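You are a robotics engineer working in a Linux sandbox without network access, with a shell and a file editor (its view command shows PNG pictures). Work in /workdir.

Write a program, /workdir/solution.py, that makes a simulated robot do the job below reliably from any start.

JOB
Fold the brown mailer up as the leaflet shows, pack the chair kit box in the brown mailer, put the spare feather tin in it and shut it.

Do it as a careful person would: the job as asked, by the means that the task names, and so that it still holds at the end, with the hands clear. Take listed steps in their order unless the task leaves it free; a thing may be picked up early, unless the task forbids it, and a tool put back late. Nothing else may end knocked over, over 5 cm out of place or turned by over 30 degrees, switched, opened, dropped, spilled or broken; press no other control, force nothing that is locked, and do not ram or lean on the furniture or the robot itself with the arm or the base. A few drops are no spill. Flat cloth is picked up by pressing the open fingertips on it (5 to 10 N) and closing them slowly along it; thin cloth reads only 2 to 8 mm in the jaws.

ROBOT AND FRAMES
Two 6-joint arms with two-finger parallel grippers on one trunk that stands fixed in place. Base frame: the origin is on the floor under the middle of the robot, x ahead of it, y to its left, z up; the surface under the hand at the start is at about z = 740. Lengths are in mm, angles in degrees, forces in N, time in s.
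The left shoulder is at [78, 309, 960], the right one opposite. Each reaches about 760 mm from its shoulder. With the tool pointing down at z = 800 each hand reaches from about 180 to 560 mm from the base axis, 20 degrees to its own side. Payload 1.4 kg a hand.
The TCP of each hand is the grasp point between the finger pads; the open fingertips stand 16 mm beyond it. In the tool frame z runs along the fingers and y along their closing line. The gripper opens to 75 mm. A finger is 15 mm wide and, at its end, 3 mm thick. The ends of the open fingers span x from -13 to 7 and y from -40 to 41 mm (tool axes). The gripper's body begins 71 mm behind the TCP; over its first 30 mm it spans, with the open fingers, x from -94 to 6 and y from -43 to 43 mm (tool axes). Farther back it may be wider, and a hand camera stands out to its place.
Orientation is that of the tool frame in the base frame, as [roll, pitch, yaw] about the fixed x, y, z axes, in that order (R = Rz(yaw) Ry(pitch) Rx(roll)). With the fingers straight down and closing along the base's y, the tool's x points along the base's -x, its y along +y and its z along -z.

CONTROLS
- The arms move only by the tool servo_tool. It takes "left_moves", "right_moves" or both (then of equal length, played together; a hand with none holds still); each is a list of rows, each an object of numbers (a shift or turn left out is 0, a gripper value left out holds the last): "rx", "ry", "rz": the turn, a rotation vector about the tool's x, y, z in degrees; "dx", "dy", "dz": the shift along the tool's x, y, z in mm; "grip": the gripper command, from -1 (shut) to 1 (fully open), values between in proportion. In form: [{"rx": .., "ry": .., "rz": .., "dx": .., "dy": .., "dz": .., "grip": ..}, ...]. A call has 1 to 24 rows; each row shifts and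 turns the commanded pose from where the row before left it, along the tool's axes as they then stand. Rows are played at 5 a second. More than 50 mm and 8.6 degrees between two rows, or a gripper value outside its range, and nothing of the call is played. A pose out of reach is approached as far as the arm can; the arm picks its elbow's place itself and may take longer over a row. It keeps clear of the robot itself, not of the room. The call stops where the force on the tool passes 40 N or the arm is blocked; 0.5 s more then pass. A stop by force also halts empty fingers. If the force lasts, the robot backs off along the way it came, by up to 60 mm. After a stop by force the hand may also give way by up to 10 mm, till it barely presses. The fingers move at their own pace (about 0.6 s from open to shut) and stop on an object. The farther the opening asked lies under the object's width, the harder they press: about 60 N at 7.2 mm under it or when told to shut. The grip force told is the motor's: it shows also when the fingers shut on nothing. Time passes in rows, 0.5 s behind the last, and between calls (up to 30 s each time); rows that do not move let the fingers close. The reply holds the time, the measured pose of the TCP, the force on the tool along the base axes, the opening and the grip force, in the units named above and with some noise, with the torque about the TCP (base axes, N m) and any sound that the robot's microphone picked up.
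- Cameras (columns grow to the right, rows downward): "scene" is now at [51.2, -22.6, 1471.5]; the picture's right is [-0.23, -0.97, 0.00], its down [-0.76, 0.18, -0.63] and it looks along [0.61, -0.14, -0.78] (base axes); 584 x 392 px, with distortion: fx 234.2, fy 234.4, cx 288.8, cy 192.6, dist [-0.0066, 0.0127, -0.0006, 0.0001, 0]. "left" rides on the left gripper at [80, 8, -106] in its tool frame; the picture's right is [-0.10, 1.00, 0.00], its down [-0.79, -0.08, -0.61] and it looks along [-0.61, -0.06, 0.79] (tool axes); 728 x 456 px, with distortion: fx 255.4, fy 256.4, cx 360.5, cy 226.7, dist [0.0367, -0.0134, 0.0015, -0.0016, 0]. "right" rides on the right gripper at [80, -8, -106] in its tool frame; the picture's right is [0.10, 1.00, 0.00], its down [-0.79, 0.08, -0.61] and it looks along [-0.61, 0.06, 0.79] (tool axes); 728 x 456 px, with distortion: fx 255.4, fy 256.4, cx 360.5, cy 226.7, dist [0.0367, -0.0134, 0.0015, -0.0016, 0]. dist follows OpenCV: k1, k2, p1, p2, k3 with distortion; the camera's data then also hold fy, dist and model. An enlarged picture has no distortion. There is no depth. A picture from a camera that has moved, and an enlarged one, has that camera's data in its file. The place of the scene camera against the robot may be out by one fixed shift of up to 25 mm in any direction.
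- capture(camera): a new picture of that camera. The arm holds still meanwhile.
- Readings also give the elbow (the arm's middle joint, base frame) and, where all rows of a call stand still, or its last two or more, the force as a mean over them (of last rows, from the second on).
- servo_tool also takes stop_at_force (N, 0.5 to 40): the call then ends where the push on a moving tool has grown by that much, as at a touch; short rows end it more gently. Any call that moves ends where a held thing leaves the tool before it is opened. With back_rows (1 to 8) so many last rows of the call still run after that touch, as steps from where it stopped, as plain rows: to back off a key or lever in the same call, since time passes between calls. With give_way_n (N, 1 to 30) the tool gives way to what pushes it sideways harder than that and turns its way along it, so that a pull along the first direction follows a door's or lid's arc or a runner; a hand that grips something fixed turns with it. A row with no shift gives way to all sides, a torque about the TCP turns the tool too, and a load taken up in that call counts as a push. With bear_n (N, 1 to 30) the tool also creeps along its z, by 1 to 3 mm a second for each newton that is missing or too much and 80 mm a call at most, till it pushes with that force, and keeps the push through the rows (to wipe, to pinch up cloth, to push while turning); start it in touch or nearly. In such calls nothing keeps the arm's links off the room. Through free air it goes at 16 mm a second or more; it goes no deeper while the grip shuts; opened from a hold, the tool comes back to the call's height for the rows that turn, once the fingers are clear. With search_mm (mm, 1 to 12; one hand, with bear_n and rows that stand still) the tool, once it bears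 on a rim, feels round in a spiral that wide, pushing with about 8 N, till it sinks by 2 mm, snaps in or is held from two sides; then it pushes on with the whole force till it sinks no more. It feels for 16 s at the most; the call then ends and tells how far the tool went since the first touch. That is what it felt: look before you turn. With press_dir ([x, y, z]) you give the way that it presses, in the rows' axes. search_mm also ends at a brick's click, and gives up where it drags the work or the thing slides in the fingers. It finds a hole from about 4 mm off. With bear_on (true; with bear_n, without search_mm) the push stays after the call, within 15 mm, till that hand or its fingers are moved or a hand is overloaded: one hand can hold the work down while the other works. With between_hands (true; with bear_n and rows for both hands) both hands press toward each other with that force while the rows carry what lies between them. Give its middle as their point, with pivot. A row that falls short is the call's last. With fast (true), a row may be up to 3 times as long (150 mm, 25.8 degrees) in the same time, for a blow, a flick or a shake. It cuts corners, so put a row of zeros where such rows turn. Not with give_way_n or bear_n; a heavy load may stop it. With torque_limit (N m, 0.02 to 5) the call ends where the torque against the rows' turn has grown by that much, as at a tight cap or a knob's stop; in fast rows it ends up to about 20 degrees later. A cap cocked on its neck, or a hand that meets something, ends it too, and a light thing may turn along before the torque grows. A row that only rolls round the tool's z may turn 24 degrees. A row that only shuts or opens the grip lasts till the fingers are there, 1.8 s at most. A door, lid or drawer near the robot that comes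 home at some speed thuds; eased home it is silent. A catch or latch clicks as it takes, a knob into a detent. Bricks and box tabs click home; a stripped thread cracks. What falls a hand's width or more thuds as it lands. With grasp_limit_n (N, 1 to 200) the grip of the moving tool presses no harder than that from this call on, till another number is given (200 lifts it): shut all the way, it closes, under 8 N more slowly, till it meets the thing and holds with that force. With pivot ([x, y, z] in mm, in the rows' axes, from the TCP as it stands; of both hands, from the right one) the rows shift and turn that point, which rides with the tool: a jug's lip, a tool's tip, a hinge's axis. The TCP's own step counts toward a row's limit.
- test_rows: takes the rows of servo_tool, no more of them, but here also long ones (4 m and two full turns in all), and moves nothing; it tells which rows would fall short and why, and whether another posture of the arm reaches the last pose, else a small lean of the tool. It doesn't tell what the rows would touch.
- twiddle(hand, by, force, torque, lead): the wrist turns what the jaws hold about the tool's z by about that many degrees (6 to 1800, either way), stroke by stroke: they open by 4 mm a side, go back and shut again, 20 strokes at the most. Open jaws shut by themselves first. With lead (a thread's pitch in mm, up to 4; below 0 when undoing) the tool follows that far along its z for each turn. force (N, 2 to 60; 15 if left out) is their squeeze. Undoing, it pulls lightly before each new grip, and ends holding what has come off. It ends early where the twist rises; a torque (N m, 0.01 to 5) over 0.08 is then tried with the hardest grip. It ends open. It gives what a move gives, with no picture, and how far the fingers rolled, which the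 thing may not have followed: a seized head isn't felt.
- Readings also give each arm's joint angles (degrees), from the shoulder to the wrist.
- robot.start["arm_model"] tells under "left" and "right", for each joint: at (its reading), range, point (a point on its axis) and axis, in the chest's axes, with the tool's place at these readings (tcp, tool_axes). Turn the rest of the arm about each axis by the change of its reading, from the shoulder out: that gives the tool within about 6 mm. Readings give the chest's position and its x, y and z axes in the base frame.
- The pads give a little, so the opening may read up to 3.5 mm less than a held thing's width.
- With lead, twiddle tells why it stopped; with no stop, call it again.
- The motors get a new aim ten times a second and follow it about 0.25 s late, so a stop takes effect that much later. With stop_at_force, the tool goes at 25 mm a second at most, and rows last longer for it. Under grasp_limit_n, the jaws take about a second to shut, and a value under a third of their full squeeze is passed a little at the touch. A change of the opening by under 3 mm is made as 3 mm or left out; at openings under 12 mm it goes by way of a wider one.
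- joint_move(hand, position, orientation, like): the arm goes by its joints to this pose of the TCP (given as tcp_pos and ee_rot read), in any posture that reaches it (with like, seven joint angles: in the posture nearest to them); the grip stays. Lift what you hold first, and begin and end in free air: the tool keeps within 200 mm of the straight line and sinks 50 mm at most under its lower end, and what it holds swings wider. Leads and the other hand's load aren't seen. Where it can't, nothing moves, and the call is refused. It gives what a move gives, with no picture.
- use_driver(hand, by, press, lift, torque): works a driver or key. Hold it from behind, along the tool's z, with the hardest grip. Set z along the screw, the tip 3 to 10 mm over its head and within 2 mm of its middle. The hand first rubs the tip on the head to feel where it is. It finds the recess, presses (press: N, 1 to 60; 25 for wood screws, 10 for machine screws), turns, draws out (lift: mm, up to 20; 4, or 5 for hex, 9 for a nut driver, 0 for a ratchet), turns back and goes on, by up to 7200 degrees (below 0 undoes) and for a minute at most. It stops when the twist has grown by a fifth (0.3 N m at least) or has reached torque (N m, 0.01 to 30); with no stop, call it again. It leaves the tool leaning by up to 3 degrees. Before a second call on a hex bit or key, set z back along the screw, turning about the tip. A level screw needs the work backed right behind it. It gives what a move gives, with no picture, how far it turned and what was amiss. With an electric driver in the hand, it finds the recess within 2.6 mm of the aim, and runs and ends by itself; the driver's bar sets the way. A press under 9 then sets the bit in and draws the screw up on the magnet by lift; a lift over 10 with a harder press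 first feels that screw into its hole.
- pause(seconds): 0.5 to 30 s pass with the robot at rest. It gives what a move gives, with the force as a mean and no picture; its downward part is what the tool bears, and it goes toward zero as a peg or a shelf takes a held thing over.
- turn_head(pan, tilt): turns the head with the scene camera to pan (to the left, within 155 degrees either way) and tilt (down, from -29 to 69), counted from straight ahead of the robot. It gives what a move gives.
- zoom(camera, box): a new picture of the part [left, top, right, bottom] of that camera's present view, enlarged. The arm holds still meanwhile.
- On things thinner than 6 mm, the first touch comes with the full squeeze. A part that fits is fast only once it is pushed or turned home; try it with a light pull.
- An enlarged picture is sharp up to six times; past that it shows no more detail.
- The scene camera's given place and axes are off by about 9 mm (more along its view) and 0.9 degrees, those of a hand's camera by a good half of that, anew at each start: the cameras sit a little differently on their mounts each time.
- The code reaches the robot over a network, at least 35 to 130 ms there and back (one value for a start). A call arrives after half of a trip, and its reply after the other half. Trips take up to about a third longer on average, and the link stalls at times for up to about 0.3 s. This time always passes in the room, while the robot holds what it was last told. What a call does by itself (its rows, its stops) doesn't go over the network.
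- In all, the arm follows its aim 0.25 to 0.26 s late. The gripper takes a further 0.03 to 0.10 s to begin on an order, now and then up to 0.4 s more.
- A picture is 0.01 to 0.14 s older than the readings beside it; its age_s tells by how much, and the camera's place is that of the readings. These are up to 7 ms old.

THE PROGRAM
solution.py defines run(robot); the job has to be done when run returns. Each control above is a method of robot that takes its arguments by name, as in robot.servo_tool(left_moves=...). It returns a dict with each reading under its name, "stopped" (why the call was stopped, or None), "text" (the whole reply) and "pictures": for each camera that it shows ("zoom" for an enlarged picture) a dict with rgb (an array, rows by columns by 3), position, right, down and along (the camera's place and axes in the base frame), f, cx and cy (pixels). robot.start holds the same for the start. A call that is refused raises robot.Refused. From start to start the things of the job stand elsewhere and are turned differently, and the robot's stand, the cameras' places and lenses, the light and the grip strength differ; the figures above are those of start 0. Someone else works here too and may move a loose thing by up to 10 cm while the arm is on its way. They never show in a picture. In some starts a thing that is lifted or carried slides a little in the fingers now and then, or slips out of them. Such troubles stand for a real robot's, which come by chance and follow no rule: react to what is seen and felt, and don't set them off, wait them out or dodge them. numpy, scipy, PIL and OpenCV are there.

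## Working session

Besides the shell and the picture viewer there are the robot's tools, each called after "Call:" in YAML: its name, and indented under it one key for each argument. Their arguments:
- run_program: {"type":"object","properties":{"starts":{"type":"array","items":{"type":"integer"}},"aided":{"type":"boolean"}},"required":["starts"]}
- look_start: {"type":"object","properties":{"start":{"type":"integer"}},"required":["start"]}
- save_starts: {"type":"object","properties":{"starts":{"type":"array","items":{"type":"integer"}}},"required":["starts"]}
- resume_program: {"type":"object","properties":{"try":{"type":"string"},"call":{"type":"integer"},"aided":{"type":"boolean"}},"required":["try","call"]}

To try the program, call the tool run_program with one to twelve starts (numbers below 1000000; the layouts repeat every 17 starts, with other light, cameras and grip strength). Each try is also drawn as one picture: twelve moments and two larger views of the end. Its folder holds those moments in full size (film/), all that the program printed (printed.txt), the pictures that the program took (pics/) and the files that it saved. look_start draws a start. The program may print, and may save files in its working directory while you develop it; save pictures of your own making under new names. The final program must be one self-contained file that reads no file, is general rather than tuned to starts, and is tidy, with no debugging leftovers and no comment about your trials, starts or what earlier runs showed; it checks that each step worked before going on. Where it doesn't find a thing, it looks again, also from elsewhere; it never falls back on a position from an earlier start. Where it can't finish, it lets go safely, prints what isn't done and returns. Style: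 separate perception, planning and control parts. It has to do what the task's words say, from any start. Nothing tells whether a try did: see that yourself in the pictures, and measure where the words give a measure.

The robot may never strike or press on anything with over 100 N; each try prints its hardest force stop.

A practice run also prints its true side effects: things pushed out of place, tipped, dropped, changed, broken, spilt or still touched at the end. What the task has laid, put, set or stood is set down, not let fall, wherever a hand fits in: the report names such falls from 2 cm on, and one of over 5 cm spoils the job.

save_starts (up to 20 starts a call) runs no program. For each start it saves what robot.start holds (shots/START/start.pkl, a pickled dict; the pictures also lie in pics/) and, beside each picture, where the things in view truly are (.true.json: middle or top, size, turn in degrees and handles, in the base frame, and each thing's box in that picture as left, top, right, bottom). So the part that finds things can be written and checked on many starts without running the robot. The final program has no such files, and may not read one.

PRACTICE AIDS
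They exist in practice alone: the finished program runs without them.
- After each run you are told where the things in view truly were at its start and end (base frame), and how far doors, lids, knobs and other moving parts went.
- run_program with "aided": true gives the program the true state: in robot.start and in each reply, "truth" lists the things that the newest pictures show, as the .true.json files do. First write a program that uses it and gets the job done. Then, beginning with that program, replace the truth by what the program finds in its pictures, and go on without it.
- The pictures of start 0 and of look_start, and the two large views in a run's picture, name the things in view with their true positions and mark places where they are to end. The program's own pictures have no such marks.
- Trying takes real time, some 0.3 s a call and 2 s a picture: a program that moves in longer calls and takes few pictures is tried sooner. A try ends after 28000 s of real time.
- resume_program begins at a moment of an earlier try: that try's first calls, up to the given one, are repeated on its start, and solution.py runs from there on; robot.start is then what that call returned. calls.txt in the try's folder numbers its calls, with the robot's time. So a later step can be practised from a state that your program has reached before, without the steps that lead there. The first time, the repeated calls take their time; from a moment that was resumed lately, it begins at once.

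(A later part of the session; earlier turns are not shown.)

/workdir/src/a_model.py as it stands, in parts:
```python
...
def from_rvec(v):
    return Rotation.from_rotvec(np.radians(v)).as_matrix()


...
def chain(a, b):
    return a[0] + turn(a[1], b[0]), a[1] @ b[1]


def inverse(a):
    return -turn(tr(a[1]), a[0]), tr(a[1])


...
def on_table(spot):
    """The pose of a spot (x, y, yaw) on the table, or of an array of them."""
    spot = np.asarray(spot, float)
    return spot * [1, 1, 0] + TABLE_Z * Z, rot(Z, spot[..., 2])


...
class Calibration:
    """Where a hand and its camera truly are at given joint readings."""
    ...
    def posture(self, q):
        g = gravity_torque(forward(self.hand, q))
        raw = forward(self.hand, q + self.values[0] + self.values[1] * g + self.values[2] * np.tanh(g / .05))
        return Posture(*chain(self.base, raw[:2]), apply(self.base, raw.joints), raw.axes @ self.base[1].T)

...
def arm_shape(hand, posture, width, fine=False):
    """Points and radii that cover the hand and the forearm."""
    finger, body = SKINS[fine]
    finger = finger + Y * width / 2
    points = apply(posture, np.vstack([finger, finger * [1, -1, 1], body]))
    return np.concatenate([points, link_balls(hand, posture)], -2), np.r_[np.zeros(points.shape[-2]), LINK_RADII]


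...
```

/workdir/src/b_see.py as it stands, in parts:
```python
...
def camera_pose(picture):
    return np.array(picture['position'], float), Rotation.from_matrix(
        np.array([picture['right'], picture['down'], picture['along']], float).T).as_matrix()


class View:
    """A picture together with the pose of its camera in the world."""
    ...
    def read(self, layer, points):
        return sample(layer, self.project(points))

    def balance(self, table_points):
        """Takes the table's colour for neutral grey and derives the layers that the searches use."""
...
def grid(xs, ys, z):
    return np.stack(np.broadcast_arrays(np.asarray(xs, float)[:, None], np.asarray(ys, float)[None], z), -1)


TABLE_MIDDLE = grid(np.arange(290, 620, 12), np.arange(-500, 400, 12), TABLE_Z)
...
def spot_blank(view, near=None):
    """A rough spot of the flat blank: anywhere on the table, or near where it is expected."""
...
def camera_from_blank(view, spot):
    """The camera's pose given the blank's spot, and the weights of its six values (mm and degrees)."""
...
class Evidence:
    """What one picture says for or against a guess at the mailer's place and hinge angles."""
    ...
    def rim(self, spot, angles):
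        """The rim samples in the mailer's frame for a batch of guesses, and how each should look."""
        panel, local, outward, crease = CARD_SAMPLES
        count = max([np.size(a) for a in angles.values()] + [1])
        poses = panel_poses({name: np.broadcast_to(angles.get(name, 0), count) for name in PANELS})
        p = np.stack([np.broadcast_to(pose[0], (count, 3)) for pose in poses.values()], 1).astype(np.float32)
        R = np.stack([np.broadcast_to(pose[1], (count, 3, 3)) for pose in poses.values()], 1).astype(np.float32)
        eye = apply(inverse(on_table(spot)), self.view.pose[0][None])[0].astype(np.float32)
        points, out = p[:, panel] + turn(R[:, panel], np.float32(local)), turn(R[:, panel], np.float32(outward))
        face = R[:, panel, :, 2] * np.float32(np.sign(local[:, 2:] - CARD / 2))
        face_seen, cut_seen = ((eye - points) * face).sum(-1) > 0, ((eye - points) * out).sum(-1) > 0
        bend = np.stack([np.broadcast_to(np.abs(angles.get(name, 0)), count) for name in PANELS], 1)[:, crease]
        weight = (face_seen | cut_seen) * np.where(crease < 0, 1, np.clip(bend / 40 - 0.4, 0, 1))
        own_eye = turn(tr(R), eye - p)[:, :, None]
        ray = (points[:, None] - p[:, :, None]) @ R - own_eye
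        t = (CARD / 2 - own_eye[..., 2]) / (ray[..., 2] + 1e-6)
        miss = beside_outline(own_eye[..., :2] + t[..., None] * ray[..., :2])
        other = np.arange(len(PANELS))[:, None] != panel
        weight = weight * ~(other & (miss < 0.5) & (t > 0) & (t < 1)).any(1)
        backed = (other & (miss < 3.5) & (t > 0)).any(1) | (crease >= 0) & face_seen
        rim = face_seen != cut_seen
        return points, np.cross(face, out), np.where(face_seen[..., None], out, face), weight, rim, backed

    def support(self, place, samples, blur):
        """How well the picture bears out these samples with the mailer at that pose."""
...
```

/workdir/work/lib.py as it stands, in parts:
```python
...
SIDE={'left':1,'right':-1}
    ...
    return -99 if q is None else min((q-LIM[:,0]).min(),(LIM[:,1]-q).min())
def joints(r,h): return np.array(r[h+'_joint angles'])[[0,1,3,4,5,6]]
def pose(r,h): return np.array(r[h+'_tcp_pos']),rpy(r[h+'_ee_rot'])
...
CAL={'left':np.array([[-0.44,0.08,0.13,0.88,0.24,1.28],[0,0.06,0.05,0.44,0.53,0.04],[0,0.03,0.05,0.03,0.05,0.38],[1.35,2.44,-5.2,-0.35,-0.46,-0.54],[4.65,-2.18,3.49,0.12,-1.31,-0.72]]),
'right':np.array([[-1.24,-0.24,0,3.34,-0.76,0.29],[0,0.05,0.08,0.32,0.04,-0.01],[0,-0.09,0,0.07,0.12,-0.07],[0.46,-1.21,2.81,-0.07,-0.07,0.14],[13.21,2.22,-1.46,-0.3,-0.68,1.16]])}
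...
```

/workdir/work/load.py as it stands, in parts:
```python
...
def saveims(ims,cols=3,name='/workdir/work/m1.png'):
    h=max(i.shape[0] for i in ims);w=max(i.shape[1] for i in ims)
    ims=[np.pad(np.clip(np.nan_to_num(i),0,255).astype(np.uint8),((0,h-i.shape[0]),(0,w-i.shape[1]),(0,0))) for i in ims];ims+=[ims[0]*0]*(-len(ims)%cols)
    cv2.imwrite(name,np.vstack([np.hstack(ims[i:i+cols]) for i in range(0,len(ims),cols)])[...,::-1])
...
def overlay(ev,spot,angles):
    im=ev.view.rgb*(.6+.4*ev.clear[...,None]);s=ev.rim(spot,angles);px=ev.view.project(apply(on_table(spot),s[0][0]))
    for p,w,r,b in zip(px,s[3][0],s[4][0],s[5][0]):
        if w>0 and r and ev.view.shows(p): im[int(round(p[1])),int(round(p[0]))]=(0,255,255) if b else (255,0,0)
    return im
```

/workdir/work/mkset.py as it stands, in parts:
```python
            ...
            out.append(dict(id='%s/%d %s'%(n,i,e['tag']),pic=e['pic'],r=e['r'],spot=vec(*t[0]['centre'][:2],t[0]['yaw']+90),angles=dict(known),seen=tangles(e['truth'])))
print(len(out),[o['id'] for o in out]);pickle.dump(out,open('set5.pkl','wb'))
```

```bash
cd /workdir/work; wc -l cal.py base.py fast.py; cat cal.py
```

```text
  393 cal.py
  100 base.py
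  146 fast.py
  639 total
def grav(h,q):
    p,R,P,A=fk(h,q,True)
    ms=[(1.47,(P[1]+P[2])/2,1),(.98,(P[2]+P[3])/2,2),(.47,(P[3]+P[4])/2,3),(.4,P[4],4),(.7,p+R@[-40,0,-85],5)]
    return np.array([sum(m*9.81*np.cross(c-P[j],-Z)@A[j]/1000 for m,c,k in ms if k>=j) for j in range(6)])
CAL={'left':np.array([[-0.44,0.08,0.13,0.88,0.24,1.28],[0,0.06,0.05,0.44,0.53,0.04],[0,0.03,0.05,0.03,0.05,0.38],[1.35,2.44,-5.2,-0.35,-0.46,-0.54],[4.65,-2.18,3.49,0.12,-1.31,-0.72]]),
'right':np.array([[-1.24,-0.24,0,3.34,-0.76,0.29],[0,0.05,0.08,0.32,0.04,-0.01],[0,-0.09,0,0.07,0.12,-0.07],[0.46,-1.21,2.81,-0.07,-0.07,0.14],[13.21,2.22,-1.46,-0.3,-0.68,1.16]])}
def true_of(h,T):
    x=CAL[h];q=ik(h,*T)
    if q is None: raise RuntimeError('reach %s %s'%(h,T[0]))
    g=grav(h,q);p,R=fk(h,q+x[0]+x[1]*g+x[2]*np.tanh(g/.05))
    Rb=Rot.from_rotvec(np.radians(x[4,3:])).as_matrix();c=np.array([333,-86,743.])
    return Rb@(p-c)+c+x[4,:3],Rb@R
def cmd_of(h,T):
    C=T
    for i in range(3):
        A=true_of(h,C);C=(C[0]+T[0]-A[0],T[1]@A[1].T@C[1])
    return C
KJ=np.array([85,70,75,18,19,20.])
TIP=np.array([.5,0,16])
class Bot2(Bot):
    def __init__(s,robot,M):
        super().__init__(robot); s.M=M; s.pt={h:TIP for h in SIDE}
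    def restore(s,name):
        import glob
        tr=pickle.load(open(glob.glob('/workdir/runs/%s*/trace.pkl'%name)[0],'rb'))
        s.cmd=dict([c for c,r in tr if r['time_s']<=s.robot.start.get('time_s',s.r['time_s'])+.01][-1])
    def tip(s,h,cmd=False):
        p,R=true_of(h,s.cmd[h] if cmd else pose(s.r,h)); return s.M[1].T@(p+R@s.pt[h]-s.M[0]),s.M[1].T@R
    def tocmd(s,h,T):
        R=s.M[1]@T[1]; return cmd_of(h,(s.M[0]+s.M[1]@T[0]-R@s.pt[h],R))
    def path(s,h,pts,step=30,turn=7):
        a=s.tip(h,True);out=[]
        for b in pts:
            b=(np.array(b[0],float),b[1]) if len(b)==2 else (np.array(b,float),a[1])
            out+=interp(a,b,step,turn);a=b
        out=[s.tocmd(h,T) for T in out]
        m=min(margin(h,*T) for T in out)
        if m<0: print('LIMIT',h,m)
        return out
    def loaded(s,h,T,F):
        C=s.tocmd(h,T);q=ik(h,*C);p,R,P,A=fk(h,q,True);t=p+R@s.pt[h];F=s.M[1]@F
        tau=np.array([A[j]@np.cross(t-P[j],F)/1000 for j in range(6)])
        return fk(h,q+np.degrees(tau/KJ))
    def fpath(s,h,pts,R,step=3):
        out=[];a=s.cmd[h]
        for p,F in pts:
            b=s.loaded(h,(np.array(p,float),R),np.array(F,float));out+=interp(a,b,step,4);a=b
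        return out
    def fmv(s,h,pts,R,step=3,grip=None,**kw): return s.play({h:s.fpath(h,pts,R,step)},{h:grip},**kw)
    def mv(s,h,pts,step=30,grip=None,turn=7,**kw):
        return s.play({h:s.path(h,pts,step,turn)},{h:grip},**kw)
    def mv2(s,L,R,step=30,grip={},**kw):
        return s.play({'left':s.path('left',L,step),'right':s.path('right',R,step)},grip,**kw)
    def jm(s,h,p,R,grip=None): return s.gojoint(h,*s.tocmd(h,(np.array(p,float),R)),grip=grip)
    def rep(s,h,tag=''):
        print(tag,h[0],'tip',s.tip(h)[0],'cmd',s.tip(h,True)[0],'F',s.M[1].T@s.r[h+'_force'],'w',s.r[h+'_width'],[l for l in s.r['text'].split('\n') if 'sound' in l or 'hear' in l])
    def look(s,tag='',w=66,c=(20,0,30)):
        if not hasattr(s,'sc'): s.sc=s.shot('scene')
        c=project(s.sc,s.M[0]+s.M[1]@c)[0]
        s.shot('scene',[c[0]-1.5*w,c[1]-w,c[0]+1.5*w,c[1]+w],tag); s.ang(tag)
    def ang(s,tag=''):
        if s.truth:
            o=[]
            for t in s.truth:
                n=t['name'].replace('brown mailer','').split()
                if 'now' in t:
                    if abs(t['now'])>.4:o.append(''.join(w[0] for w in n)+('g' if n[-1]=='wing' else '')+'=%.0f'%t['now'])
                elif not n: o.append('M%s %s t%s'%(t['centre'],t['yaw'],t['tilt']))
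            print(tag,' '.join(o))
def tool(az,tilt,roll=0):
    """fingers point down, leaning by tilt so that they point towards azimuth az; roll 0: camera under/behind"""
    return rot(Z,az)@rot(Y,-tilt)@DOWN@rot(Z,roll)
M5=(np.array([333,-86,740.]),rot(Z,-14.2))
def truthM(B,tag='M',cam='left'):
    B.shot(cam);t=[t for t in B.truth if t['name']=='brown mailer'][0]
    B.M=(np.array(t['centre'][:2]+[740.]),rot(Z,t['yaw']+90));B.ang(tag)
def edge_catch(B,h,p,d,R,N=6,gap=5,grip=-1):
    p=np.array(p,float);d=unit(d)
    B.mv(h,[(p-gap*d+12*Z,R)],grip=grip);B.mv(h,[p-gap*d-4*Z],step=4)
    zt=B.tip(h)[0][2];o=[]
    def st():
        t=B.tip(h)[0];o.append('%.1f/%.1f'%((t-p)@d,t[2]-zt));return t
    st()
    B.mv(h,[p+(zt-2.5)*Z,p+14*d+(zt-2)*Z],step=4);t=st();t[2]=zt
    B.fmv(h,[(t,N*d-3*Z)],R,step=4);t=st()
    print('zt %.1f'%zt,*o);return t
def sync(B,h):
    B.cmd[h]=pose(B.r,h)
def wait(B,h,n=2,grip=None,**kw): return B.play({h:[B.cmd[h]]*n},{h:grip},**kw)
def fposes(B,h,pts,step=8,turn=5):
    out=[];a=B.cmd[h]
    for p,R,F in pts:
        b=B.loaded(h,(np.array(p,float),R),np.array(F,float));out+=interp(a,b,step,turn);a=b
    return out
def stiff(B,h,p,R):
    C=B.tocmd(h,(np.array(p,float),R));q=ik(h,*C);p,R,P,A=fk(h,q,True);t=p+R@B.pt[h]
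    J=B.M[1].T@np.array([np.cross(A[j],t-P[j]) for j in range(6)]).T
    return np.linalg.inv(J@np.diag(1/KJ/1000)@J.T)
def depth(B,h,p,R,W): return min(32,W/stiff(B,h,p,R)[2,2])
def pinch_roll(B,h,E,d,R0,angles,w,W=20,F=10,clear=4,opening=75,dip=1.5,look=True,under=12):
    E=np.array(E,float);d=unit(d);ax=np.cross(Z,d);sg=np.sign(R0[:,1]@d)
    B.pt[h]=np.array([.5,sg*(opening/2+1),16])
    A=E+d*(opening+1-clear)+3*Z;R=rot(ax,-dip)@R0
    B.jm(h,A+30*Z,R,grip=opening/37.5-1);B.mv(h,[A+8*Z])
    B.mv(h,[A-depth(B,h,A,R,W)*Z],step=6)
    wait(B,h,5,(w-under)/37.5-1,grasp_limit_n=F);w=B.r[h+'_width']
    B.pt[h]=np.array([.5,sg*(w/2+1),16]);A=A-d*(opening-w)/2;B.rep(h,'shut')
    for a in angles:
        R=rot(ax,a)@R0
        B.mv(h,[(A-depth(B,h,A,R,W)*Z,R)],step=8,turn=4)
        if look: B.shot(h);B.ang('%d w%.1f g%.1f %s R%.1f'%(a,B.r[h+'_width'],B.r[h+'_gripper_force'],B.tip(h)[0],rvec(B.tip(h)[1]@R0.T)@ax))
        if B.r['stopped']: break
    wait(B,h,2,1);B.mv(h,[A+10*Z,(A+90*Z,R0)]);B.shot(h);B.ang('rel')
    return A
def hold(B,h,p,R,W=18,grip=-1):
    B.pt[h]=TIP;p=np.array(p,float)
    B.jm(h,p+50*Z,R,grip=grip);B.mv(h,[p+8*Z]);B.mv(h,[p-depth(B,h,p,R,W)*Z],step=7,grasp_limit_n=200)
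def unhold(B,h,up=60):
    t,R=B.tip(h);B.mv(h,[t+5*Z],step=10);B.mv(h,[t+up*Z])
def sweep(B,h,c,out,R,angles,r=65,lap=14,F=5,tag=''):
    """c: point on hinge, out: direction of the flat flap; the tip carries the flap round"""
    c=np.array(c,float);out=unit(out);pts=[]
    for a in angles:
        e=out*np.cos(np.radians(a))+Z*np.sin(np.radians(a));n=-out*np.sin(np.radians(a))+Z*np.cos(np.radians(a))
        p=c+r*e-lap*Z-1.5*n if a<=95 else c+(r-lap)*e-2*n
        f=n if a>72 else unit(-out+.33*Z)
        pts.append((p,R,F*f))
    B.play({h:fposes(B,h,pts,10)})
def crack(B,h,E,d,R0,passes,L=65,W=26,F=10,clear=4,dip=1.5,ff=0,turn=3):
    E=np.array(E,float);d=unit(d);ax=np.cross(Z,d);sg=np.sign(R0[:,1]@d);opening=min(75,L+clear+1);g=opening/37.5-1
    def pivot(w): B.pt[h]=np.array([.5,sg*(w/2+1),16]);return E+d*(w+1-(clear if w==opening else 0))+3*Z
    def press(A,R):
        K=stiff(B,h,A,R);o=-depth(B,h,A,R,W)*Z
        if ff:
            f=K@o;f-=d*(f@d-np.clip(f@d,-ff,ff));o=np.linalg.solve(K,f);o*=min(1,36/np.linalg.norm(o))
        return (A+o,R)
    A=pivot(opening);R=rot(ax,-dip)@R0
    B.jm(h,A+30*Z,R,grip=g);B.mv(h,[A+8*Z])
    for a in passes:
        A=pivot(opening);B.mv(h,[press(A,R)],step=7)
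        wait(B,h,4,(L-4.5)/37.5-1,grasp_limit_n=28);w0=B.r[h+'_width']
        wait(B,h,2,-1,grasp_limit_n=F);w=B.r[h+'_width'];A=pivot(w)
        B.mv(h,[press(A,rot(ax,b)@R0) for b in np.linspace(0,a,int(a/8)+1)[1:]],step=8,turn=turn)
        B.shot(h);B.ang('%d w%.1f>%.1f>%.1f g%.1f'%(a,w0,w,B.r[h+'_width'],B.r[h+'_gripper_force']))
        wait(B,h,2,g);B.mv(h,[(pivot(opening)+5*Z,R)],step=12)
    B.mv(h,[(A+70*Z,R0)],grasp_limit_n=200);B.shot(h);B.ang('rel')
def bear(B,h,p,R,W=20,F=(0,0,0),grip=-1,n=15):
    B.pt[h]=TIP;p=np.array(p,float)
    B.jm(h,p+50*Z,R,grip=grip);B.mv(h,[p+8*Z]);B.mv(h,[p-6*Z],step=7,grasp_limit_n=200)
    d=unit(np.linalg.solve(stiff(B,h,p,R),np.array(F,float)-W*Z))
    wait(B,h,n,bear_n=W,bear_on=True,press_dir=(R.T@d).tolist());print('d',d*10)
def hold(B,h,p,R,W=18,F=(0,0,0),grip=-1):
    B.pt[h]=TIP;p=np.array(p,float)
    B.jm(h,p+50*Z,R,grip=grip);B.mv(h,[p+8*Z])
    o=np.linalg.solve(stiff(B,h,p,R),np.array(F,float)-W*Z)*[.85,.85,1];o*=min(1,80/np.linalg.norm(o))
    B.mv(h,[p-4*Z,p+o],step=9,grasp_limit_n=200);B.held=p
def unhold(B,h,up=60):
    t=B.tip(h)[0];B.mv(h,[t-3*Z,t+5*Z],step=12);B.mv(h,[t+up*Z])
def sind(a): return np.sin(np.radians(a))
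def cosd(a): return np.cos(np.radians(a))
def gval(w): return float(np.clip(w/37.5-1,-1,1))
def playg(B,h,path,grips,**kw):
    pre=interp(B.cmd[h],path[0])[:-1];path=pre+list(path);grips=[grips[0]]*len(pre)+list(grips)
    for i in range(0,len(path),24):
        R=rows(B.cmd[h],path[i:i+24]);B.cmd[h]=path[i:i+24][-1]
        for r,g in zip(R,grips[i:]): r['grip']=g
        B.r=B.robot.servo_tool(**{h+'_moves':R},**kw);B.trace.append((dict(B.cmd),{k:v for k,v in B.r.items() if k not in('pictures','truth')}))
        for l in B.r['text'].split('\n'):
            if l.split(':')[0] not in STD and 'allow a turn' not in l and not l.startswith('truth'): print('  >>',l[:200])
        if B.r['stopped'] or 'out of reach' in B.r['text']: B.save();raise SystemExit('STOP')
def fold_over(B,h,C,d,R0,a,w0,keys,L=65,W=20,F=10,look=True,under=12):
    """C on crease, d inward; keys: (lean, wall angle)"""
    C=np.array(C,float);d=unit(d);ax=np.cross(Z,d);sg=np.sign(R0[:,1]@d);A=C+a*d+3*Z
    def width(lam,phi):
        return a*cosd(lam)+L*cosd(phi-lam)+1.5 if phi-lam<=90 else a*sind(phi)/sind(phi-lam)
    def at(lam,w,f,up=0):
        B.pt[h]=np.array([.5,sg*(w/2+1),16]);return B.loaded(h,(A+up*Z,rot(ax,lam)@R0),-f*Z)
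    B.play({h:interp(B.cmd[h],at(0,w0,0,80))},{h:gval(w0)})
    B.play({h:interp(B.cmd[h],at(0,w0,0,6))+[at(0,w0,0,0),at(0,w0,0,-5),at(0,w0,1,-6)]+interp(at(0,w0,1,-6),at(0,w0,W),8)});B.rep(h,'press')
    lam,w=0,w0
    for group in keys:
        path=[];gr=[]
        for l2,phi in group:
            w2=width(l2,phi);n=max(2,int(np.ceil(max(abs(l2-lam)/4.5,abs(w2-w)/4))))
            for k in range(1,n+1):
                wk=w+(w2-w)*k/n;path.append(at(lam+(l2-lam)*k/n,wk,W));gr.append(gval(wk-under))
            lam,w=l2,w2
        playg(B,h,path,gr,grasp_limit_n=F)
        if look: B.shot(h);B.ang('%s w%.1f/%.1f g%.1f %s'%(group[-1],w,B.r[h+'_width'],B.r[h+'_gripper_force'],B.tip(h)[0]))
    n=5;path=[at(lam,w+(75-w)*k/n,W*(1-k/n*.7)) for k in range(1,n+1)];gr=[gval(w+(75-w)*k/n) for k in range(1,n+1)]
    path+=[at(lam,75,0,3),at(lam,75,0,25),at(lam,75,0,55)];path+=interp(path[-1],at(0,75,0,80))
    playg(B,h,path,gr+[1]*40);B.shot(h);B.ang('rel')
    return [t['now'] for t in B.truth if t['name']=='brown mailer front wall'][0]
def updM(B):
    t=[t for t in B.truth if t['name']=='brown mailer'][0]
    B.M=(np.array(t['centre'][:2]+[740.]),rot(Z,t['yaw']+90))

def ang(B,n): return [t['now'] for t in B.truth if t['name']=='brown mailer '+n][0]
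def lidpt(a,r,v,off=6):
    return np.array([51.5,v,1.5])+r*np.array([cosd(a),0,sind(a)])-off*np.array([-sind(a),0,cosd(a)])
def lidn(a): return np.array([-sind(a),0,cosd(a)])
def rod(a,r,v,s,az,tl,F,off=0):
    R=tool(az,tl,90);n=lidn(a);t=(2.5+s*.25)*abs(R[:,1]@n)+6*abs(R[:,0]@n)
    return lidpt(a,r,v,1.5+t+off)+s*R[:,2],R,F*n
ROD=[(14,190,-87,45,64,68,1),(30,190,-87,45,66,74,1.4),(50,190,-87,45,68,76,1.4),(65,190,-87,45,68,74,1.4),(80,188,-87,45,70,70,1.4),(95,185,-87,45,72,64,1.4),(108,180,-85,35,80,56,1.5),(120,165,-65,5,88,50,1.7),(132,135,-58,0,88,46,2),(144,110,-55,0,88,42,2.5),(156,90,-55,0,88,38,3)]
def earpt(end,side,wall,th,r,s,off=5):
    """end: -1 front, 1 back; side: 1 left"""
    e=np.array([end*cosd(wall),0,sind(wall)]);n=np.array([-end*sind(wall),0,cosd(wall)]);o=side*Y
    d=o*cosd(th)+n*sind(th);m=n*cosd(th)-o*sind(th)
    return np.array([51.5*end,100*side,1.5])+s*e+r*d-off*m,m
BEAR=[(-22,36,28,88,55),(10,36,28,88,55),(35,36,26,85,55),(60,36,24,78,55),(85,36,22,68,52),(110,36,20,58,50),(135,36,20,52,48),(158,36,20,48,46)]
FEAR=[(-30,36,28,75,50),(0,36,28,75,50),(30,36,26,75,50),(60,36,24,80,50),(85,36,22,85,50),(110,36,20,92,48),(135,36,20,98,46),(160,36,20,102,44)]
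def earpath(end,side,wall,T,F=2):
    o=[]
    for th,r,s,az,tl in T:
        p,m=earpt(end,side,wall,th,r,s);o.append((p,tool(-side*az,tl,-side*90),F*m*(th>0)))
    return o
FEAR=[(-22,28,70,41,180),(10,28,66,42,178),(40,26,68,41,178),(70,24,74,40,180),(100,22,82,39,185),(125,20,85,38,185),(152,20,87,37,185)]
BEAR=[(-22,28,92,52,100),(10,28,92,52,100),(40,26,90,52,100),(70,24,84,52,100),(100,22,73,56,95),(125,20,62,60,88),(152,20,57,62,85)]
def earpath(n,A,T,F=2):
    o=[];end=1 if n[1]=='b' else -1;side=1 if n[0]=='l' else -1
    for th,s,az,tl,ro in T:
        R=tool(-side*az,tl,-side*ro);p,m=pushpt(dict(A,**{n:th}),n,(end*(51.5+s),side*136),R);o.append((p,R,F*m*(th>0)))
    return o
def siderot(s,lam,tl): return rot(X,-s*lam)@tool(0,tl)
def raise_side(B,h,s,u=-5,tl=20):
    B.pt[h]=TIP;R=siderot(s,58,tl);ui=-26
    travel(B,h,[ui,s*256,22],R);B.mv(h,[[ui,s*252,7.0]],step=8);B.rep(h,'down')
    B.mv(h,[[ui,s*224,7.5]],step=8);B.rep(h,'in');B.look('in')
    pts=[]
    for phi,r,lam,uu in((10,120,60,ui),(25,118,64,ui),(45,110,70,-15),(60,95,70,u),(75,75,70,u),(88,64,70,u)):
        n=np.array([0,-s*sind(phi),cosd(phi)]);pts.append((np.array([uu,s*(103.3+r*cosd(phi)),1.5+r*sind(phi)])-4*n,siderot(s,lam,tl),n*135/r))
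    for g in(pts[:3],pts[3:]):B.play({h:fposes(B,h,g,12)});B.rep(h);B.look('raise')
def roll_side(B,h,s,groups,u=-5,tl=20,F=15):
    n='l' if s>0 else 'r';last=getattr(B,'lastw',0)
    for keys in groups:
        path=[];gr=[];a=B.cmd[h]
        for beta,lam,ao,ai,ow,under in keys:
            Fr=frames({n+'ow':ow,n+'wt':min(beta,90),n+'iw':max(0,beta-90)})
            po=on(Fr,n+'ow',(u,s*(168.4-ao),0));pi=on(Fr,n+'iw',(u,s*(175.2+ai),0));d=pi-po
            R=siderot(s,lam,tl);w=abs(d@R[:,1]);tip=po+R[:,1]*(d@R[:,1])/2
            b=B.tocmd(h,(tip,R));k=max(2,len(interp(a,b,8,5)),int(abs(w-under-last)/5));path+=interp(a,b,n=k);gr+=[gval(last+(w-under-last)*(i+1)/k) for i in range(k)];a=b;last=w-under
        playg(B,h,path,gr,grasp_limit_n=F);B.rep(h,'w%.0f'%w);B.look(str(beta));B.lastw=last
def sidekey(s,ow,beta,a,lam,w,F,u,tl=17):
    n='l' if s>0 else 'r';wt=min(90,max(0,(beta-15)*.62));Fr=frames({n+'ow':ow,n+'wt':wt,n+'iw':beta-wt});R=siderot(s,lam,tl)
    m=Fr[n+'iw'][1][:,2];pi=on(Fr,n+'iw',(u,s*(175.2+a),0));inw=-s*R[:,1]
    if w is None: k=Fr[n+'ow'][1][:,2];w=(pi-on(Fr,n+'ow',(u,s*120,0)))@k/(inw@k)
    return pi-inw*w/2-m*2.5*max(0,inw@m),R,w,F*m
SIDEK=[[(2,18,49,58,0,1.5,-22,12),(15,27,49,62,0,1.5,-16,10),(35,33,49,64,0,1.5,-10,10),(58,38,49,60,0,1.5,-5,12)],
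 [(76,42,49,48,30,2,-5,15),(85,55,49,38,66,2,-5,17)],[(86,75,49,33,70,2,-5),(86,95,48,28,None,2,-5)],[(86,120,46,20,None,1,-5),(87,145,44,12,None,0,-5)],[(88,165,43,5,None,0,-5),(90,180,42,0,None,0,-5)]]
def roll_side(B,h,s,groups,F=15):
    last=0;B.pt[h]=TIP
    for keys in groups:
        path=[];gr=[];a=B.cmd[h]
        for k in keys:
            tip,R,w,f=sidekey(s,*k);w-=0 if k[4] is not None else (k[1]-95)/85*14-2
            b=B.loaded(h,(tip,R),f);n=max(2,len(interp(a,b,9,5)),int(abs(w-last)/4));path+=interp(a,b,n=n);gr+=[gval(last+(w-last)*(i+1)/n) for i in range(n)];a=b;last=w
        playg(B,h,path,gr,grasp_limit_n=F);B.rep(h,'w%.0f'%w);B.look(str(k[:2]));B.save()
def clamp_front(B,h,v,R,u0=-59,z=32):
    B.pt[h]=TIP;travel(B,h,[u0,v,85],R,50);B.mv(h,[[u0,v,z],[-54,v,z]],step=14);wait(B,h,5,-1,grasp_limit_n=40);B.rep(h,'clamp')
def sidekey(s,ow,beta,a,lam,w,F,u,tl=17):
    n='l' if s>0 else 'r';wt=min(90,max(beta/2,beta-8));Fr=frames({n+'ow':ow,n+'wt':wt,n+'iw':beta-wt});R=siderot(s,lam,tl)
    m=Fr[n+'iw'][1][:,2];pi=on(Fr,n+'iw',(u,s*(175.2+a),0));inw=-s*R[:,1]
    if w is None: k=Fr[n+'ow'][1][:,2];w=(pi-on(Fr,n+'ow',(u,s*120,0)))@k/(inw@k)
    return pi-inw*w/2-m*2.5*max(0,inw@m),R,w,F*m
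SIDEK=[[(6,4,46,58,0,1.5,-8,12),(22,8,46,62,0,1.5,-8,10),(45,10,46,66,0,1.5,-8,10),(66,12,46,66,0,1.5,-5,12)],
 [(82,20,46,58,20,2,-5,15),(86,40,46,44,56,2,-5)],[(86,65,46,35,70,2,-5),(86,95,45,28,None,2,-5)],[(86,120,44,20,None,1,-5),(87,145,43,12,None,0,-5)],[(88,165,42,5,None,0,-5),(90,180,42,0,None,0,-5)]]
SIDEK=[[(6,4,46,58,0,1.5,-8,12),(22,8,46,62,0,1.5,-8,10),(45,10,42,66,0,1.5,-8,10),(66,10,32,66,0,1.5,-5,12)],
 [(88,12,22,64,10,3,-5,15),(90,40,20,54,30,4,-5)],[(90,70,19,44,44,4,-5),(90,100,19,34,46,4,-5)],[(89,122,26,22,None,2,-5),(89,145,36,10,None,0,-5)],[(89,165,42,0,None,0,-5),(90,180,44,-4,None,0,-5)]]
BEAR=[(-22,18,120,32,114),(10,18,112,36,108),(40,18,94,48,93),(70,18,87,56,90),(100,18,82,62,90),(125,18,67,64,92),(150,18,57,66,89)]
def earpath(n,A,T,F=(0,4.5,4,3,2.5,2,2)):
    o=[];end=1 if n[1]=='b' else -1;side=1 if n[0]=='l' else -1
    for (th,s,az,tl,ro),f in zip(T,F):
        R=tool(-side*az,tl,-side*ro);p,m=pushpt(dict(A,**{n:th}),n,(end*(51.5+s),side*135),R);o.append((p,R,f*m))
    return o
SIDEK=[[(6,4,46,58,0,1.5,-8,12),(22,8,46,62,0,1.5,-8,10),(45,10,42,66,0,1.5,-8,10),(66,10,32,66,0,1.5,-10,15),
 (88,12,22,64,10,3,-12,22),(90,40,20,54,30,4,-14,28)],[(90,70,19,44,44,4,-15,30),(90,100,19,34,46,4,-15,30)],[(89,122,26,22,None,2,-15,31)],[(89,145,34,10,None,0,-14,32)],[(89,165,38,0,None,0,-12,33)],[(90,180,38,-4,None,0,-12,33)]]
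LFEAR=[(-22,34,16,26,-80),(10,34,49,34,-59),(40,34,72,44,-51),(70,34,89,55,-47),(100,34,101,61,-45),(125,36,108,64,-45),(148,38,115,65,-41)]
def soft(B,h,path,grips,**kw):
    """play, going on after harmless stops"""
    i=0;pre=interp(B.cmd[h],path[0])[:-1];path=pre+list(path);grips=[grips[0]]*len(pre)+list(grips)
    while i<len(path):
        P=path[i:i+24];R=rows(B.cmd[h],P);B.cmd[h]=P[-1]
        for r,g in zip(R,grips[i:]):
            if g is not None: r['grip']=g
        B.r=B.robot.servo_tool(**{h+'_moves':R},**kw);st=B.r['stopped']
        for l in B.r['text'].split('\n'):
            if l.split(':')[0] not in STD and 'allow a turn' not in l and not l.startswith('truth'): print('  >>',l[:200])
        if st or 'out of reach' in B.r['text']:
            B.cmd={k:pose(B.r,k) if st or k==h else B.cmd[k] for k in SIDE}
        B.trace.append((dict(B.cmd),{k:v for k,v in B.r.items() if k not in('pictures','truth')}))
        if st and 'left the tool' in B.r['text']:
            import re;i+=int(re.search(r'stopped in row (\d+)',B.r['text']).group(1))
            if i<len(path):
                pre=interp(B.cmd[h],path[i],9,5)[:-1];path[i:i]=pre;grips[i:i]=[grips[i]]*len(pre)
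        elif st: B.save();raise SystemExit('STOP')
        else: i+=24
playg=soft
def fold_ear(B,h,n,T,hold=6):
    B.known=dict(getattr(B,'known',{}),**angs(B));A=dict(B.known);T=[(A.get(n,0)-22,)+T[0][1:]]+T[1:];P=earpath(n,A,T);B.pt[h]=TIP
    q,R,F=P[0]
    travel(B,h,q-30*R[:,2],R);B.mv(h,[q]);B.save()
    B.play({h:fposes(B,h,P[1:],10)});B.rep(h);B.robot.pause(seconds=hold);B.look('ear')
    P=earpath(n,A,T,[0]*9)
    B.play({h:fposes(B,h,P[-2:2:-1],15)});t,R=B.tip(h,True);B.mv(h,[t-70*R[:,2]]);B.look('back');B.save()
SIDEK=[[(6,4,46,58,0,1.5,-8,12),(22,8,46,62,0,1.5,-8,10),(45,10,42,66,0,1.5,-8,10),(66,10,32,66,0,1.5,-10,15),
 (88,12,22,64,10,3,-12,22),(90,40,20,54,30,4,-14,28)],[(90,70,19,44,44,4,-15,30),(90,100,19,34,46,4,-15,30)],[(89,122,26,22,None,2,-15,31),(89,145,34,10,None,0,-14,32)]]
def lock_side(B,h,s):
    R=siderot(s,2,36)
    path=B.path(h,[([-6,s*90,30],siderot(s,5,34)),([2,s*88,14],R)],4)
    soft(B,h,path,[gval(w) for w in np.linspace(26,37,len(path))],grasp_limit_n=60);B.rep(h);B.look('low')
    W=np.linspace(34,9,9);soft(B,h,[B.tocmd(h,(np.array([2,s*(105-w/2),15.]),siderot(s,0,36))) for w in W],[gval(w) for w in W]);B.rep(h);B.look('in')
    c=np.array([0,s*104.8,66.6]);p=np.array([3,s*100,15.]);R=siderot(s,0,36);wait(B,h,2,-1,grasp_limit_n=22)
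    lams=np.linspace(2,22,11);W=9.4+52*sind(lams)
    soft(B,h,[B.tocmd(h,(c+rot(X,s*l)@(p-[0,s*(w-9.4)/2,0]-c),rot(X,s*l)@R)) for l,w in zip(lams,W)],[gval(w-8) for w in W]);B.rep(h);B.look('rolled');B.save()
    B.mv(h,[(p+[-6,-s*2,15],R)],grip=gval(40),turn=4);B.look('open');B.save()
LBEAR=[(-22,24,110,53,104),(10,24,110,53,104),(40,24,98,55,102),(70,24,87,59,99),(100,24,81,62,96),(125,26,73,63,99),(148,28,64,63,103)]
BOX=dict(fw=90,bw=90,lfe=90,lbe=90,rfe=90,rbe=90,low=90,row=90,lwt=82,rwt=82,liw=98,riw=98)
def tuckpose(l,t,v=50,psi=40,sd=26):
    F=frames(dict(BOX,l=l,tf=t));R=F['tf'][1];e,n=R[:,0],R[:,2]
    z=-Y*sind(psi)-e*cosd(psi);x=np.cross(n,z);x*=np.sign(x@Y)
    return on(F,'tf',(216.3+sd,v,1.5)),frame(z,x)
WKEYS=[(-25,0,0),(10,8,4),(45,8,3.5),(80,2,3),(110,-4,3),(140,-11,3),(170,-16,3)]
WING={'left':[(-88,80,-49),(-88,80,-49),(-88,80,-48),(-85,80,-47),(-82,78,-45),(-78,78,-43),(-72,78,-40)],
 'right':[(83,62,130),(90,55,145),(89,48,150),(87,46,149),(81,45,145),(79,45,144),(74,45,140)]}
def fold_wing(B,h,hold=4):
    s=SIDE[h];n=h[0]+'wg';B.known=dict(B.known,**angs(B));A=dict(B.known);B.pt[h]=TIP
    def pt(k,f=1):
        th,dl,F=WKEYS[k];R=tool(*WING[h][k]);th+=A.get(n,0)*(k==0)
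        p,m=pushpt(dict(A,l=A['l']+dl,**{n:th}),n,(116.5+56,s*(92.3+42)),R);return p,R,f*F*m
    q,R,F=pt(0);travel(B,h,q-40*R[:,2],R);B.mv(h,[q]);B.look('at');B.save()
    for ks in((1,2),(3,4),(5,6)):B.play({h:fposes(B,h,[pt(k) for k in ks],10)});B.rep(h);B.look('w')
    B.robot.pause(seconds=hold)
    B.play({h:fposes(B,h,[pt(k,0) for k in(5,4,3)],15)});t,R=B.tip(h,True);B.mv(h,[t-60*R[:,2]]);B.look('back');B.save()
WKEYS=[(-34,46,0,0),(5,44,14,3),(45,44,15,3.5),(80,44,5,3),(110,43,-3,3),(140,42,-10,3),(170,42,-15,3)]
def fold_wing(B,h,hold=4):
    s=SIDE[h];n=h[0]+'wg';B.known=dict(B.known,**angs(B));A=dict(B.known);B.pt[h]=TIP;R=tool(-s*50,66)
    def pt(k,f=1):
        th,d,dl,F=WKEYS[k];th+=A.get(n,0)*(k==0)
        p,m=pushpt(dict(A,l=A['l']+dl,**{n:th}),n,(116.5+54,s*(92.3+d)),R);return p,R,f*F*m
    q,R,F=pt(0);travel(B,h,q+s*38*Y,R);B.mv(h,[q]);B.look('at');B.save()
    for ks in((1,),(2,),(3,4),(5,6)):B.play({h:fposes(B,h,[pt(k) for k in ks],10)});B.rep(h);B.look('w')
    B.robot.pause(seconds=hold)
    B.play({h:fposes(B,h,[pt(k,0) for k in(5,4,3)],15)});t,R=B.tip(h,True);B.mv(h,[t-60*R[:,2]+s*20*Y]);B.look('back');B.save()
def grab_wall(B,h):
    s=SIDE[h];R=siderot(s,0,20);p=np.array([-6,s*100,32.]);B.pt[h]=TIP;travel(B,h,p-65*R[:,2],R,40);B.mv(h,[p],step=14);wait(B,h,4,-1,grasp_limit_n=40)
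    B.play({h:fposes(B,h,[(p-2*Z,R,-6*Z)],4)});B.rep(h)
def drop_wall(B,h):
    s=SIDE[h];R=B.tip(h)[1];p=np.array([-6,s*100,32.]);B.mv(h,[p],step=8);wait(B,h,3,gval(40));B.mv(h,[p-70*R[:,2]])
def pack(B,h,name,goal,w,F,tl=15):
    t=[t for t in B.truth if t['name']==name][0];c=B.M[1].T@(np.array(t['centre'])-B.M[0]);B.pt[h]=TIP
    a=t['yaw']-np.degrees(np.arctan2(B.M[1][1,0],B.M[1][0,0]));p=np.array([c[0],c[1],6.])
    az=max([a,a+180] if 'kit' in name else range(-180,180,15),key=lambda a:min(pickscore(h,B.M,p+z*Z,tool(a,tl)) for z in(0,35,70,130)));R=tool(az,tl)
    travel(B,h,p+70*Z,R,75);B.mv(h,[p],step=14);wait(B,h,6,-1,grasp_limit_n=F);B.rep(h,'got');B.mv(h,[p+30*Z],step=10);B.rep(h,'up')
    B.mv(h,[p+130*Z]);R=tool(-90,tl);g=np.array([goal[0],goal[1],9.]);B.jm(h,[0,240,140],R);B.mv(h,[[g[0]-10,g[1],125],g+85*Z]);B.look('over');B.mv(h,[g+15*Z],step=15);B.mv(h,[g-2*Z],step=5);B.rep(h,'down')
    wait(B,h,4,gval(w+9));B.mv(h,[g+100*Z],step=20);B.look('put');B.save()
def carry(B,h,xy,yaw,lift=10):
    t,R=B.tip(h);B.mv(h,[(t+lift*Z,R)],step=6);M0=B.M;M1=(np.array([xy[0],xy[1],740.]),rot(Z,yaw));path=[]
    for M in interp(M0,M1,15,4):B.M=M;path.append(B.tocmd(h,(t+lift*Z,R)))
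    B.play({h:path});B.mv(h,[(t,R)],step=5)
def park(B,h,w=0):
    B.pt[h]=TIP;travel(B,h,B.M[1].T@(np.array([330,SIDE[h]*330,950.])-B.M[0]),B.M[1].T@DOWN,w)
def forkpose(l,t,a,s,v,flip,lean=0):
    F=frames(dict(BOX,l=l,tf=t));A=on(F,'l',(216.3-a,v,0));Bp=on(F,'tf',(216.3+s,v,0));y=unit(A-Bp);z=np.cross(Y,y)
    z=z*cosd(lean)+Y*sind(lean);y=y*flip
    return (A+Bp)/2,np.c_[np.cross(y,z),y,z],np.linalg.norm(A-Bp)
def pickscore(h,M,p,R):
    s=place(h,M,p,R,75)
    return -99 if s is None else min((s[0]-LIM[:,0]).min(),(LIM[:,1]-s[0]).min(),bodygap(s[1],s[3]))
WKEYS=[(-34,45,0,0),(10,43,9,3),(52,42,10,3.3),(84,43,4,3),(110,43,-3,3),(140,42,-10,3),(170,42,-15,3)]
def grab_front(B,h,v=50):
    s=SIDE[h];R=tool(-s*90,26);p=np.array([-51.5,v,34.]);B.pt[h]=TIP;travel(B,h,p+60*Z,R,30);B.mv(h,[p],step=14);wait(B,h,4,-1,grasp_limit_n=40)
    B.play({h:fposes(B,h,[(p-2*Z,R,-6*Z)],4)});B.rep(h)
def drop_front(B,h,v=50):
    R=B.tip(h)[1];p=np.array([-51.5,v,34.]);B.mv(h,[p],step=8);wait(B,h,3,gval(26));B.mv(h,[p+70*Z])
def forkat(l,t,which,d,lam,w,lean=-34,off=0):
    F=frames(dict(BOX,bw=89,l=l,tf=t));y=np.array([cosd(lam),0,sind(lam)]);z=np.cross(Y,y)*cosd(lean)+Y*sind(lean);R=np.c_[np.cross(y,z),y,z]
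    p=on(F,'tf',(216.3+d,0,-off-1.5))+y*w/2 if which=='B' else on(F,'l',(216.3-d,0,-off-1.5))-y*w/2
    return p,R,w
def shut(B,h):
    B.pt[h]=TIP;A=B.known=dict(B.known,**angs(B));l0,t0=A['l'],A['tf']
    def both(l,t,a=26,s=35):
        p,R,w=forkpose(l,t,a,s,0,1,-34);return p-1.5*R[:,2],R,w-1
    G=[[forkat(l0,t0,'B',35,-8,52,off=4),forkat(l0+8,92,'B',35,-8,50),forkat(0,104,'B',35,-8,44)],[both(15,106,20),both(30,108,24)],[both(45,112),both(56,115)],[both(62,115),both(67,114)],
       [forkat(70,110,'A',26,26,56),forkat(76,100,'A',26,22,75)],[forkat(84,100,'A',26,15,75),forkat(92,100,'A',26,10,75)]]
    p,R,w=G[0][0];travel(B,h,p+35*Z,R,w);last=w
    for gi,keys in enumerate(G):
        path=[];gr=[];a=B.cmd[h]
        for p,R,w in keys:
            b=B.loaded(h,(p,R),-Z*(2,3,3.5,3.5,5,7)[gi]);n=max(2,len(interp(a,b,7,4)),int(abs(w-last)/5));path+=interp(a,b,n=n);gr+=[gval(last+(w-last)*(i+1)/n) for i in range(n)];a=b;last=w
        soft(B,h,path,gr,grasp_limit_n=15);B.rep(h);B.look('g%d'%gi);B.save()
    B.play({h:fposes(B,h,[(p,R,-14*Z)],5)});B.robot.pause(seconds=4);B.rep(h);B.look('press');B.save()
    B.mv(h,[p+5*Z,p+70*Z],step=10);B.look('off');B.save()
```

```bash
cd /workdir/work; sed -i 's/face = R\[:, panel, :, 2\] \*/face = R[..., 2][:, panel] */' ../src/b_see.py; cat > t.py <<'E'
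exec(open('load.py').read())
import lib
from scipy.optimize import minimize
S=pickle.load(open('set5.pkl','rb'));C={h:Calibration(h,lib.CAL[h]) for h in SIDE}
pic=pickle.load(open('../shots/5/start.pkl','rb'))['pictures']['scene'];v=View(pic,camera_pose(pic)).balance(TABLE_MIDDLE);s,f=spot_blank(v)
pose,W=camera_from_blank(v,s);pose=chain(chain(on_table([333,-86,-14.2]),inverse(on_table(s))),pose)
def ev(e,pose):
    arms=[arm_shape(h,C[h].posture(np.array(e['r'][h+'_joint angles'])[[0,1,3,4,5,6]]),e['r'][h+'_width'],True) for h in SIDE]
    return Evidence(View(e['pic'],pose).balance(grid(e['spot'][0]+np.arange(-150,300,8),e['spot'][1]+np.arange(-300,300,8),740)),arms)
ids=['047/18','052/8','065/6','072/9','080/7','085/2','089/4','091/2'];T=[e for e in S if e['id'].split()[0] in ids];t=time.time();E=[ev(e,pose) for e in T];print('evidence %.2f'%((time.time()-t)/len(T)))
sm=[k.rim(e['spot'],e['angles']) for k,e in zip(E,T)];c=vec(360,-120,760)
def mk(x): R=from_rvec(x[3:]*.3);return chain((c-R@c+x[:3],R),pose)
for blur in (2.5,1.1):
    def f(x):
        for k in E:k.view.pose=mk(x)
        return -sum(k.support(on_table(e['spot']),s,blur)[0] for k,e,s in zip(E,T,sm))
    x0=np.zeros(6) if blur>2 else r.x;r=minimize(f,x0,method='Nelder-Mead',options=dict(initial_simplex=np.vstack([x0,x0+np.eye(6)*blur]),maxfev=500));print(r.x,f(np.zeros(6)),f(r.x))
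pickle.dump(mk(r.x),open('pose5.pkl','wb'))
saveims([overlay(k,e['spot'],e['angles']) for k,e in zip(E,T)]+[np.repeat(E[5].ridges[1.1].max(0)[...,None],3,2)*255],3)
E
time timeout 200 python3 t.py 2>&1 | tail
```

```text
evidence 0.23
[-0.5  1.2  3.5  0.3  1.5 -0.1] -1634.7089676707799 -1768.5832526262882
[-1.   1.   3.2  1.   1.7  0.5] -926.7849511840334 -1246.1586325195567
real	0m7.269s
user	0m7.056s
sys	0m0.535s
```

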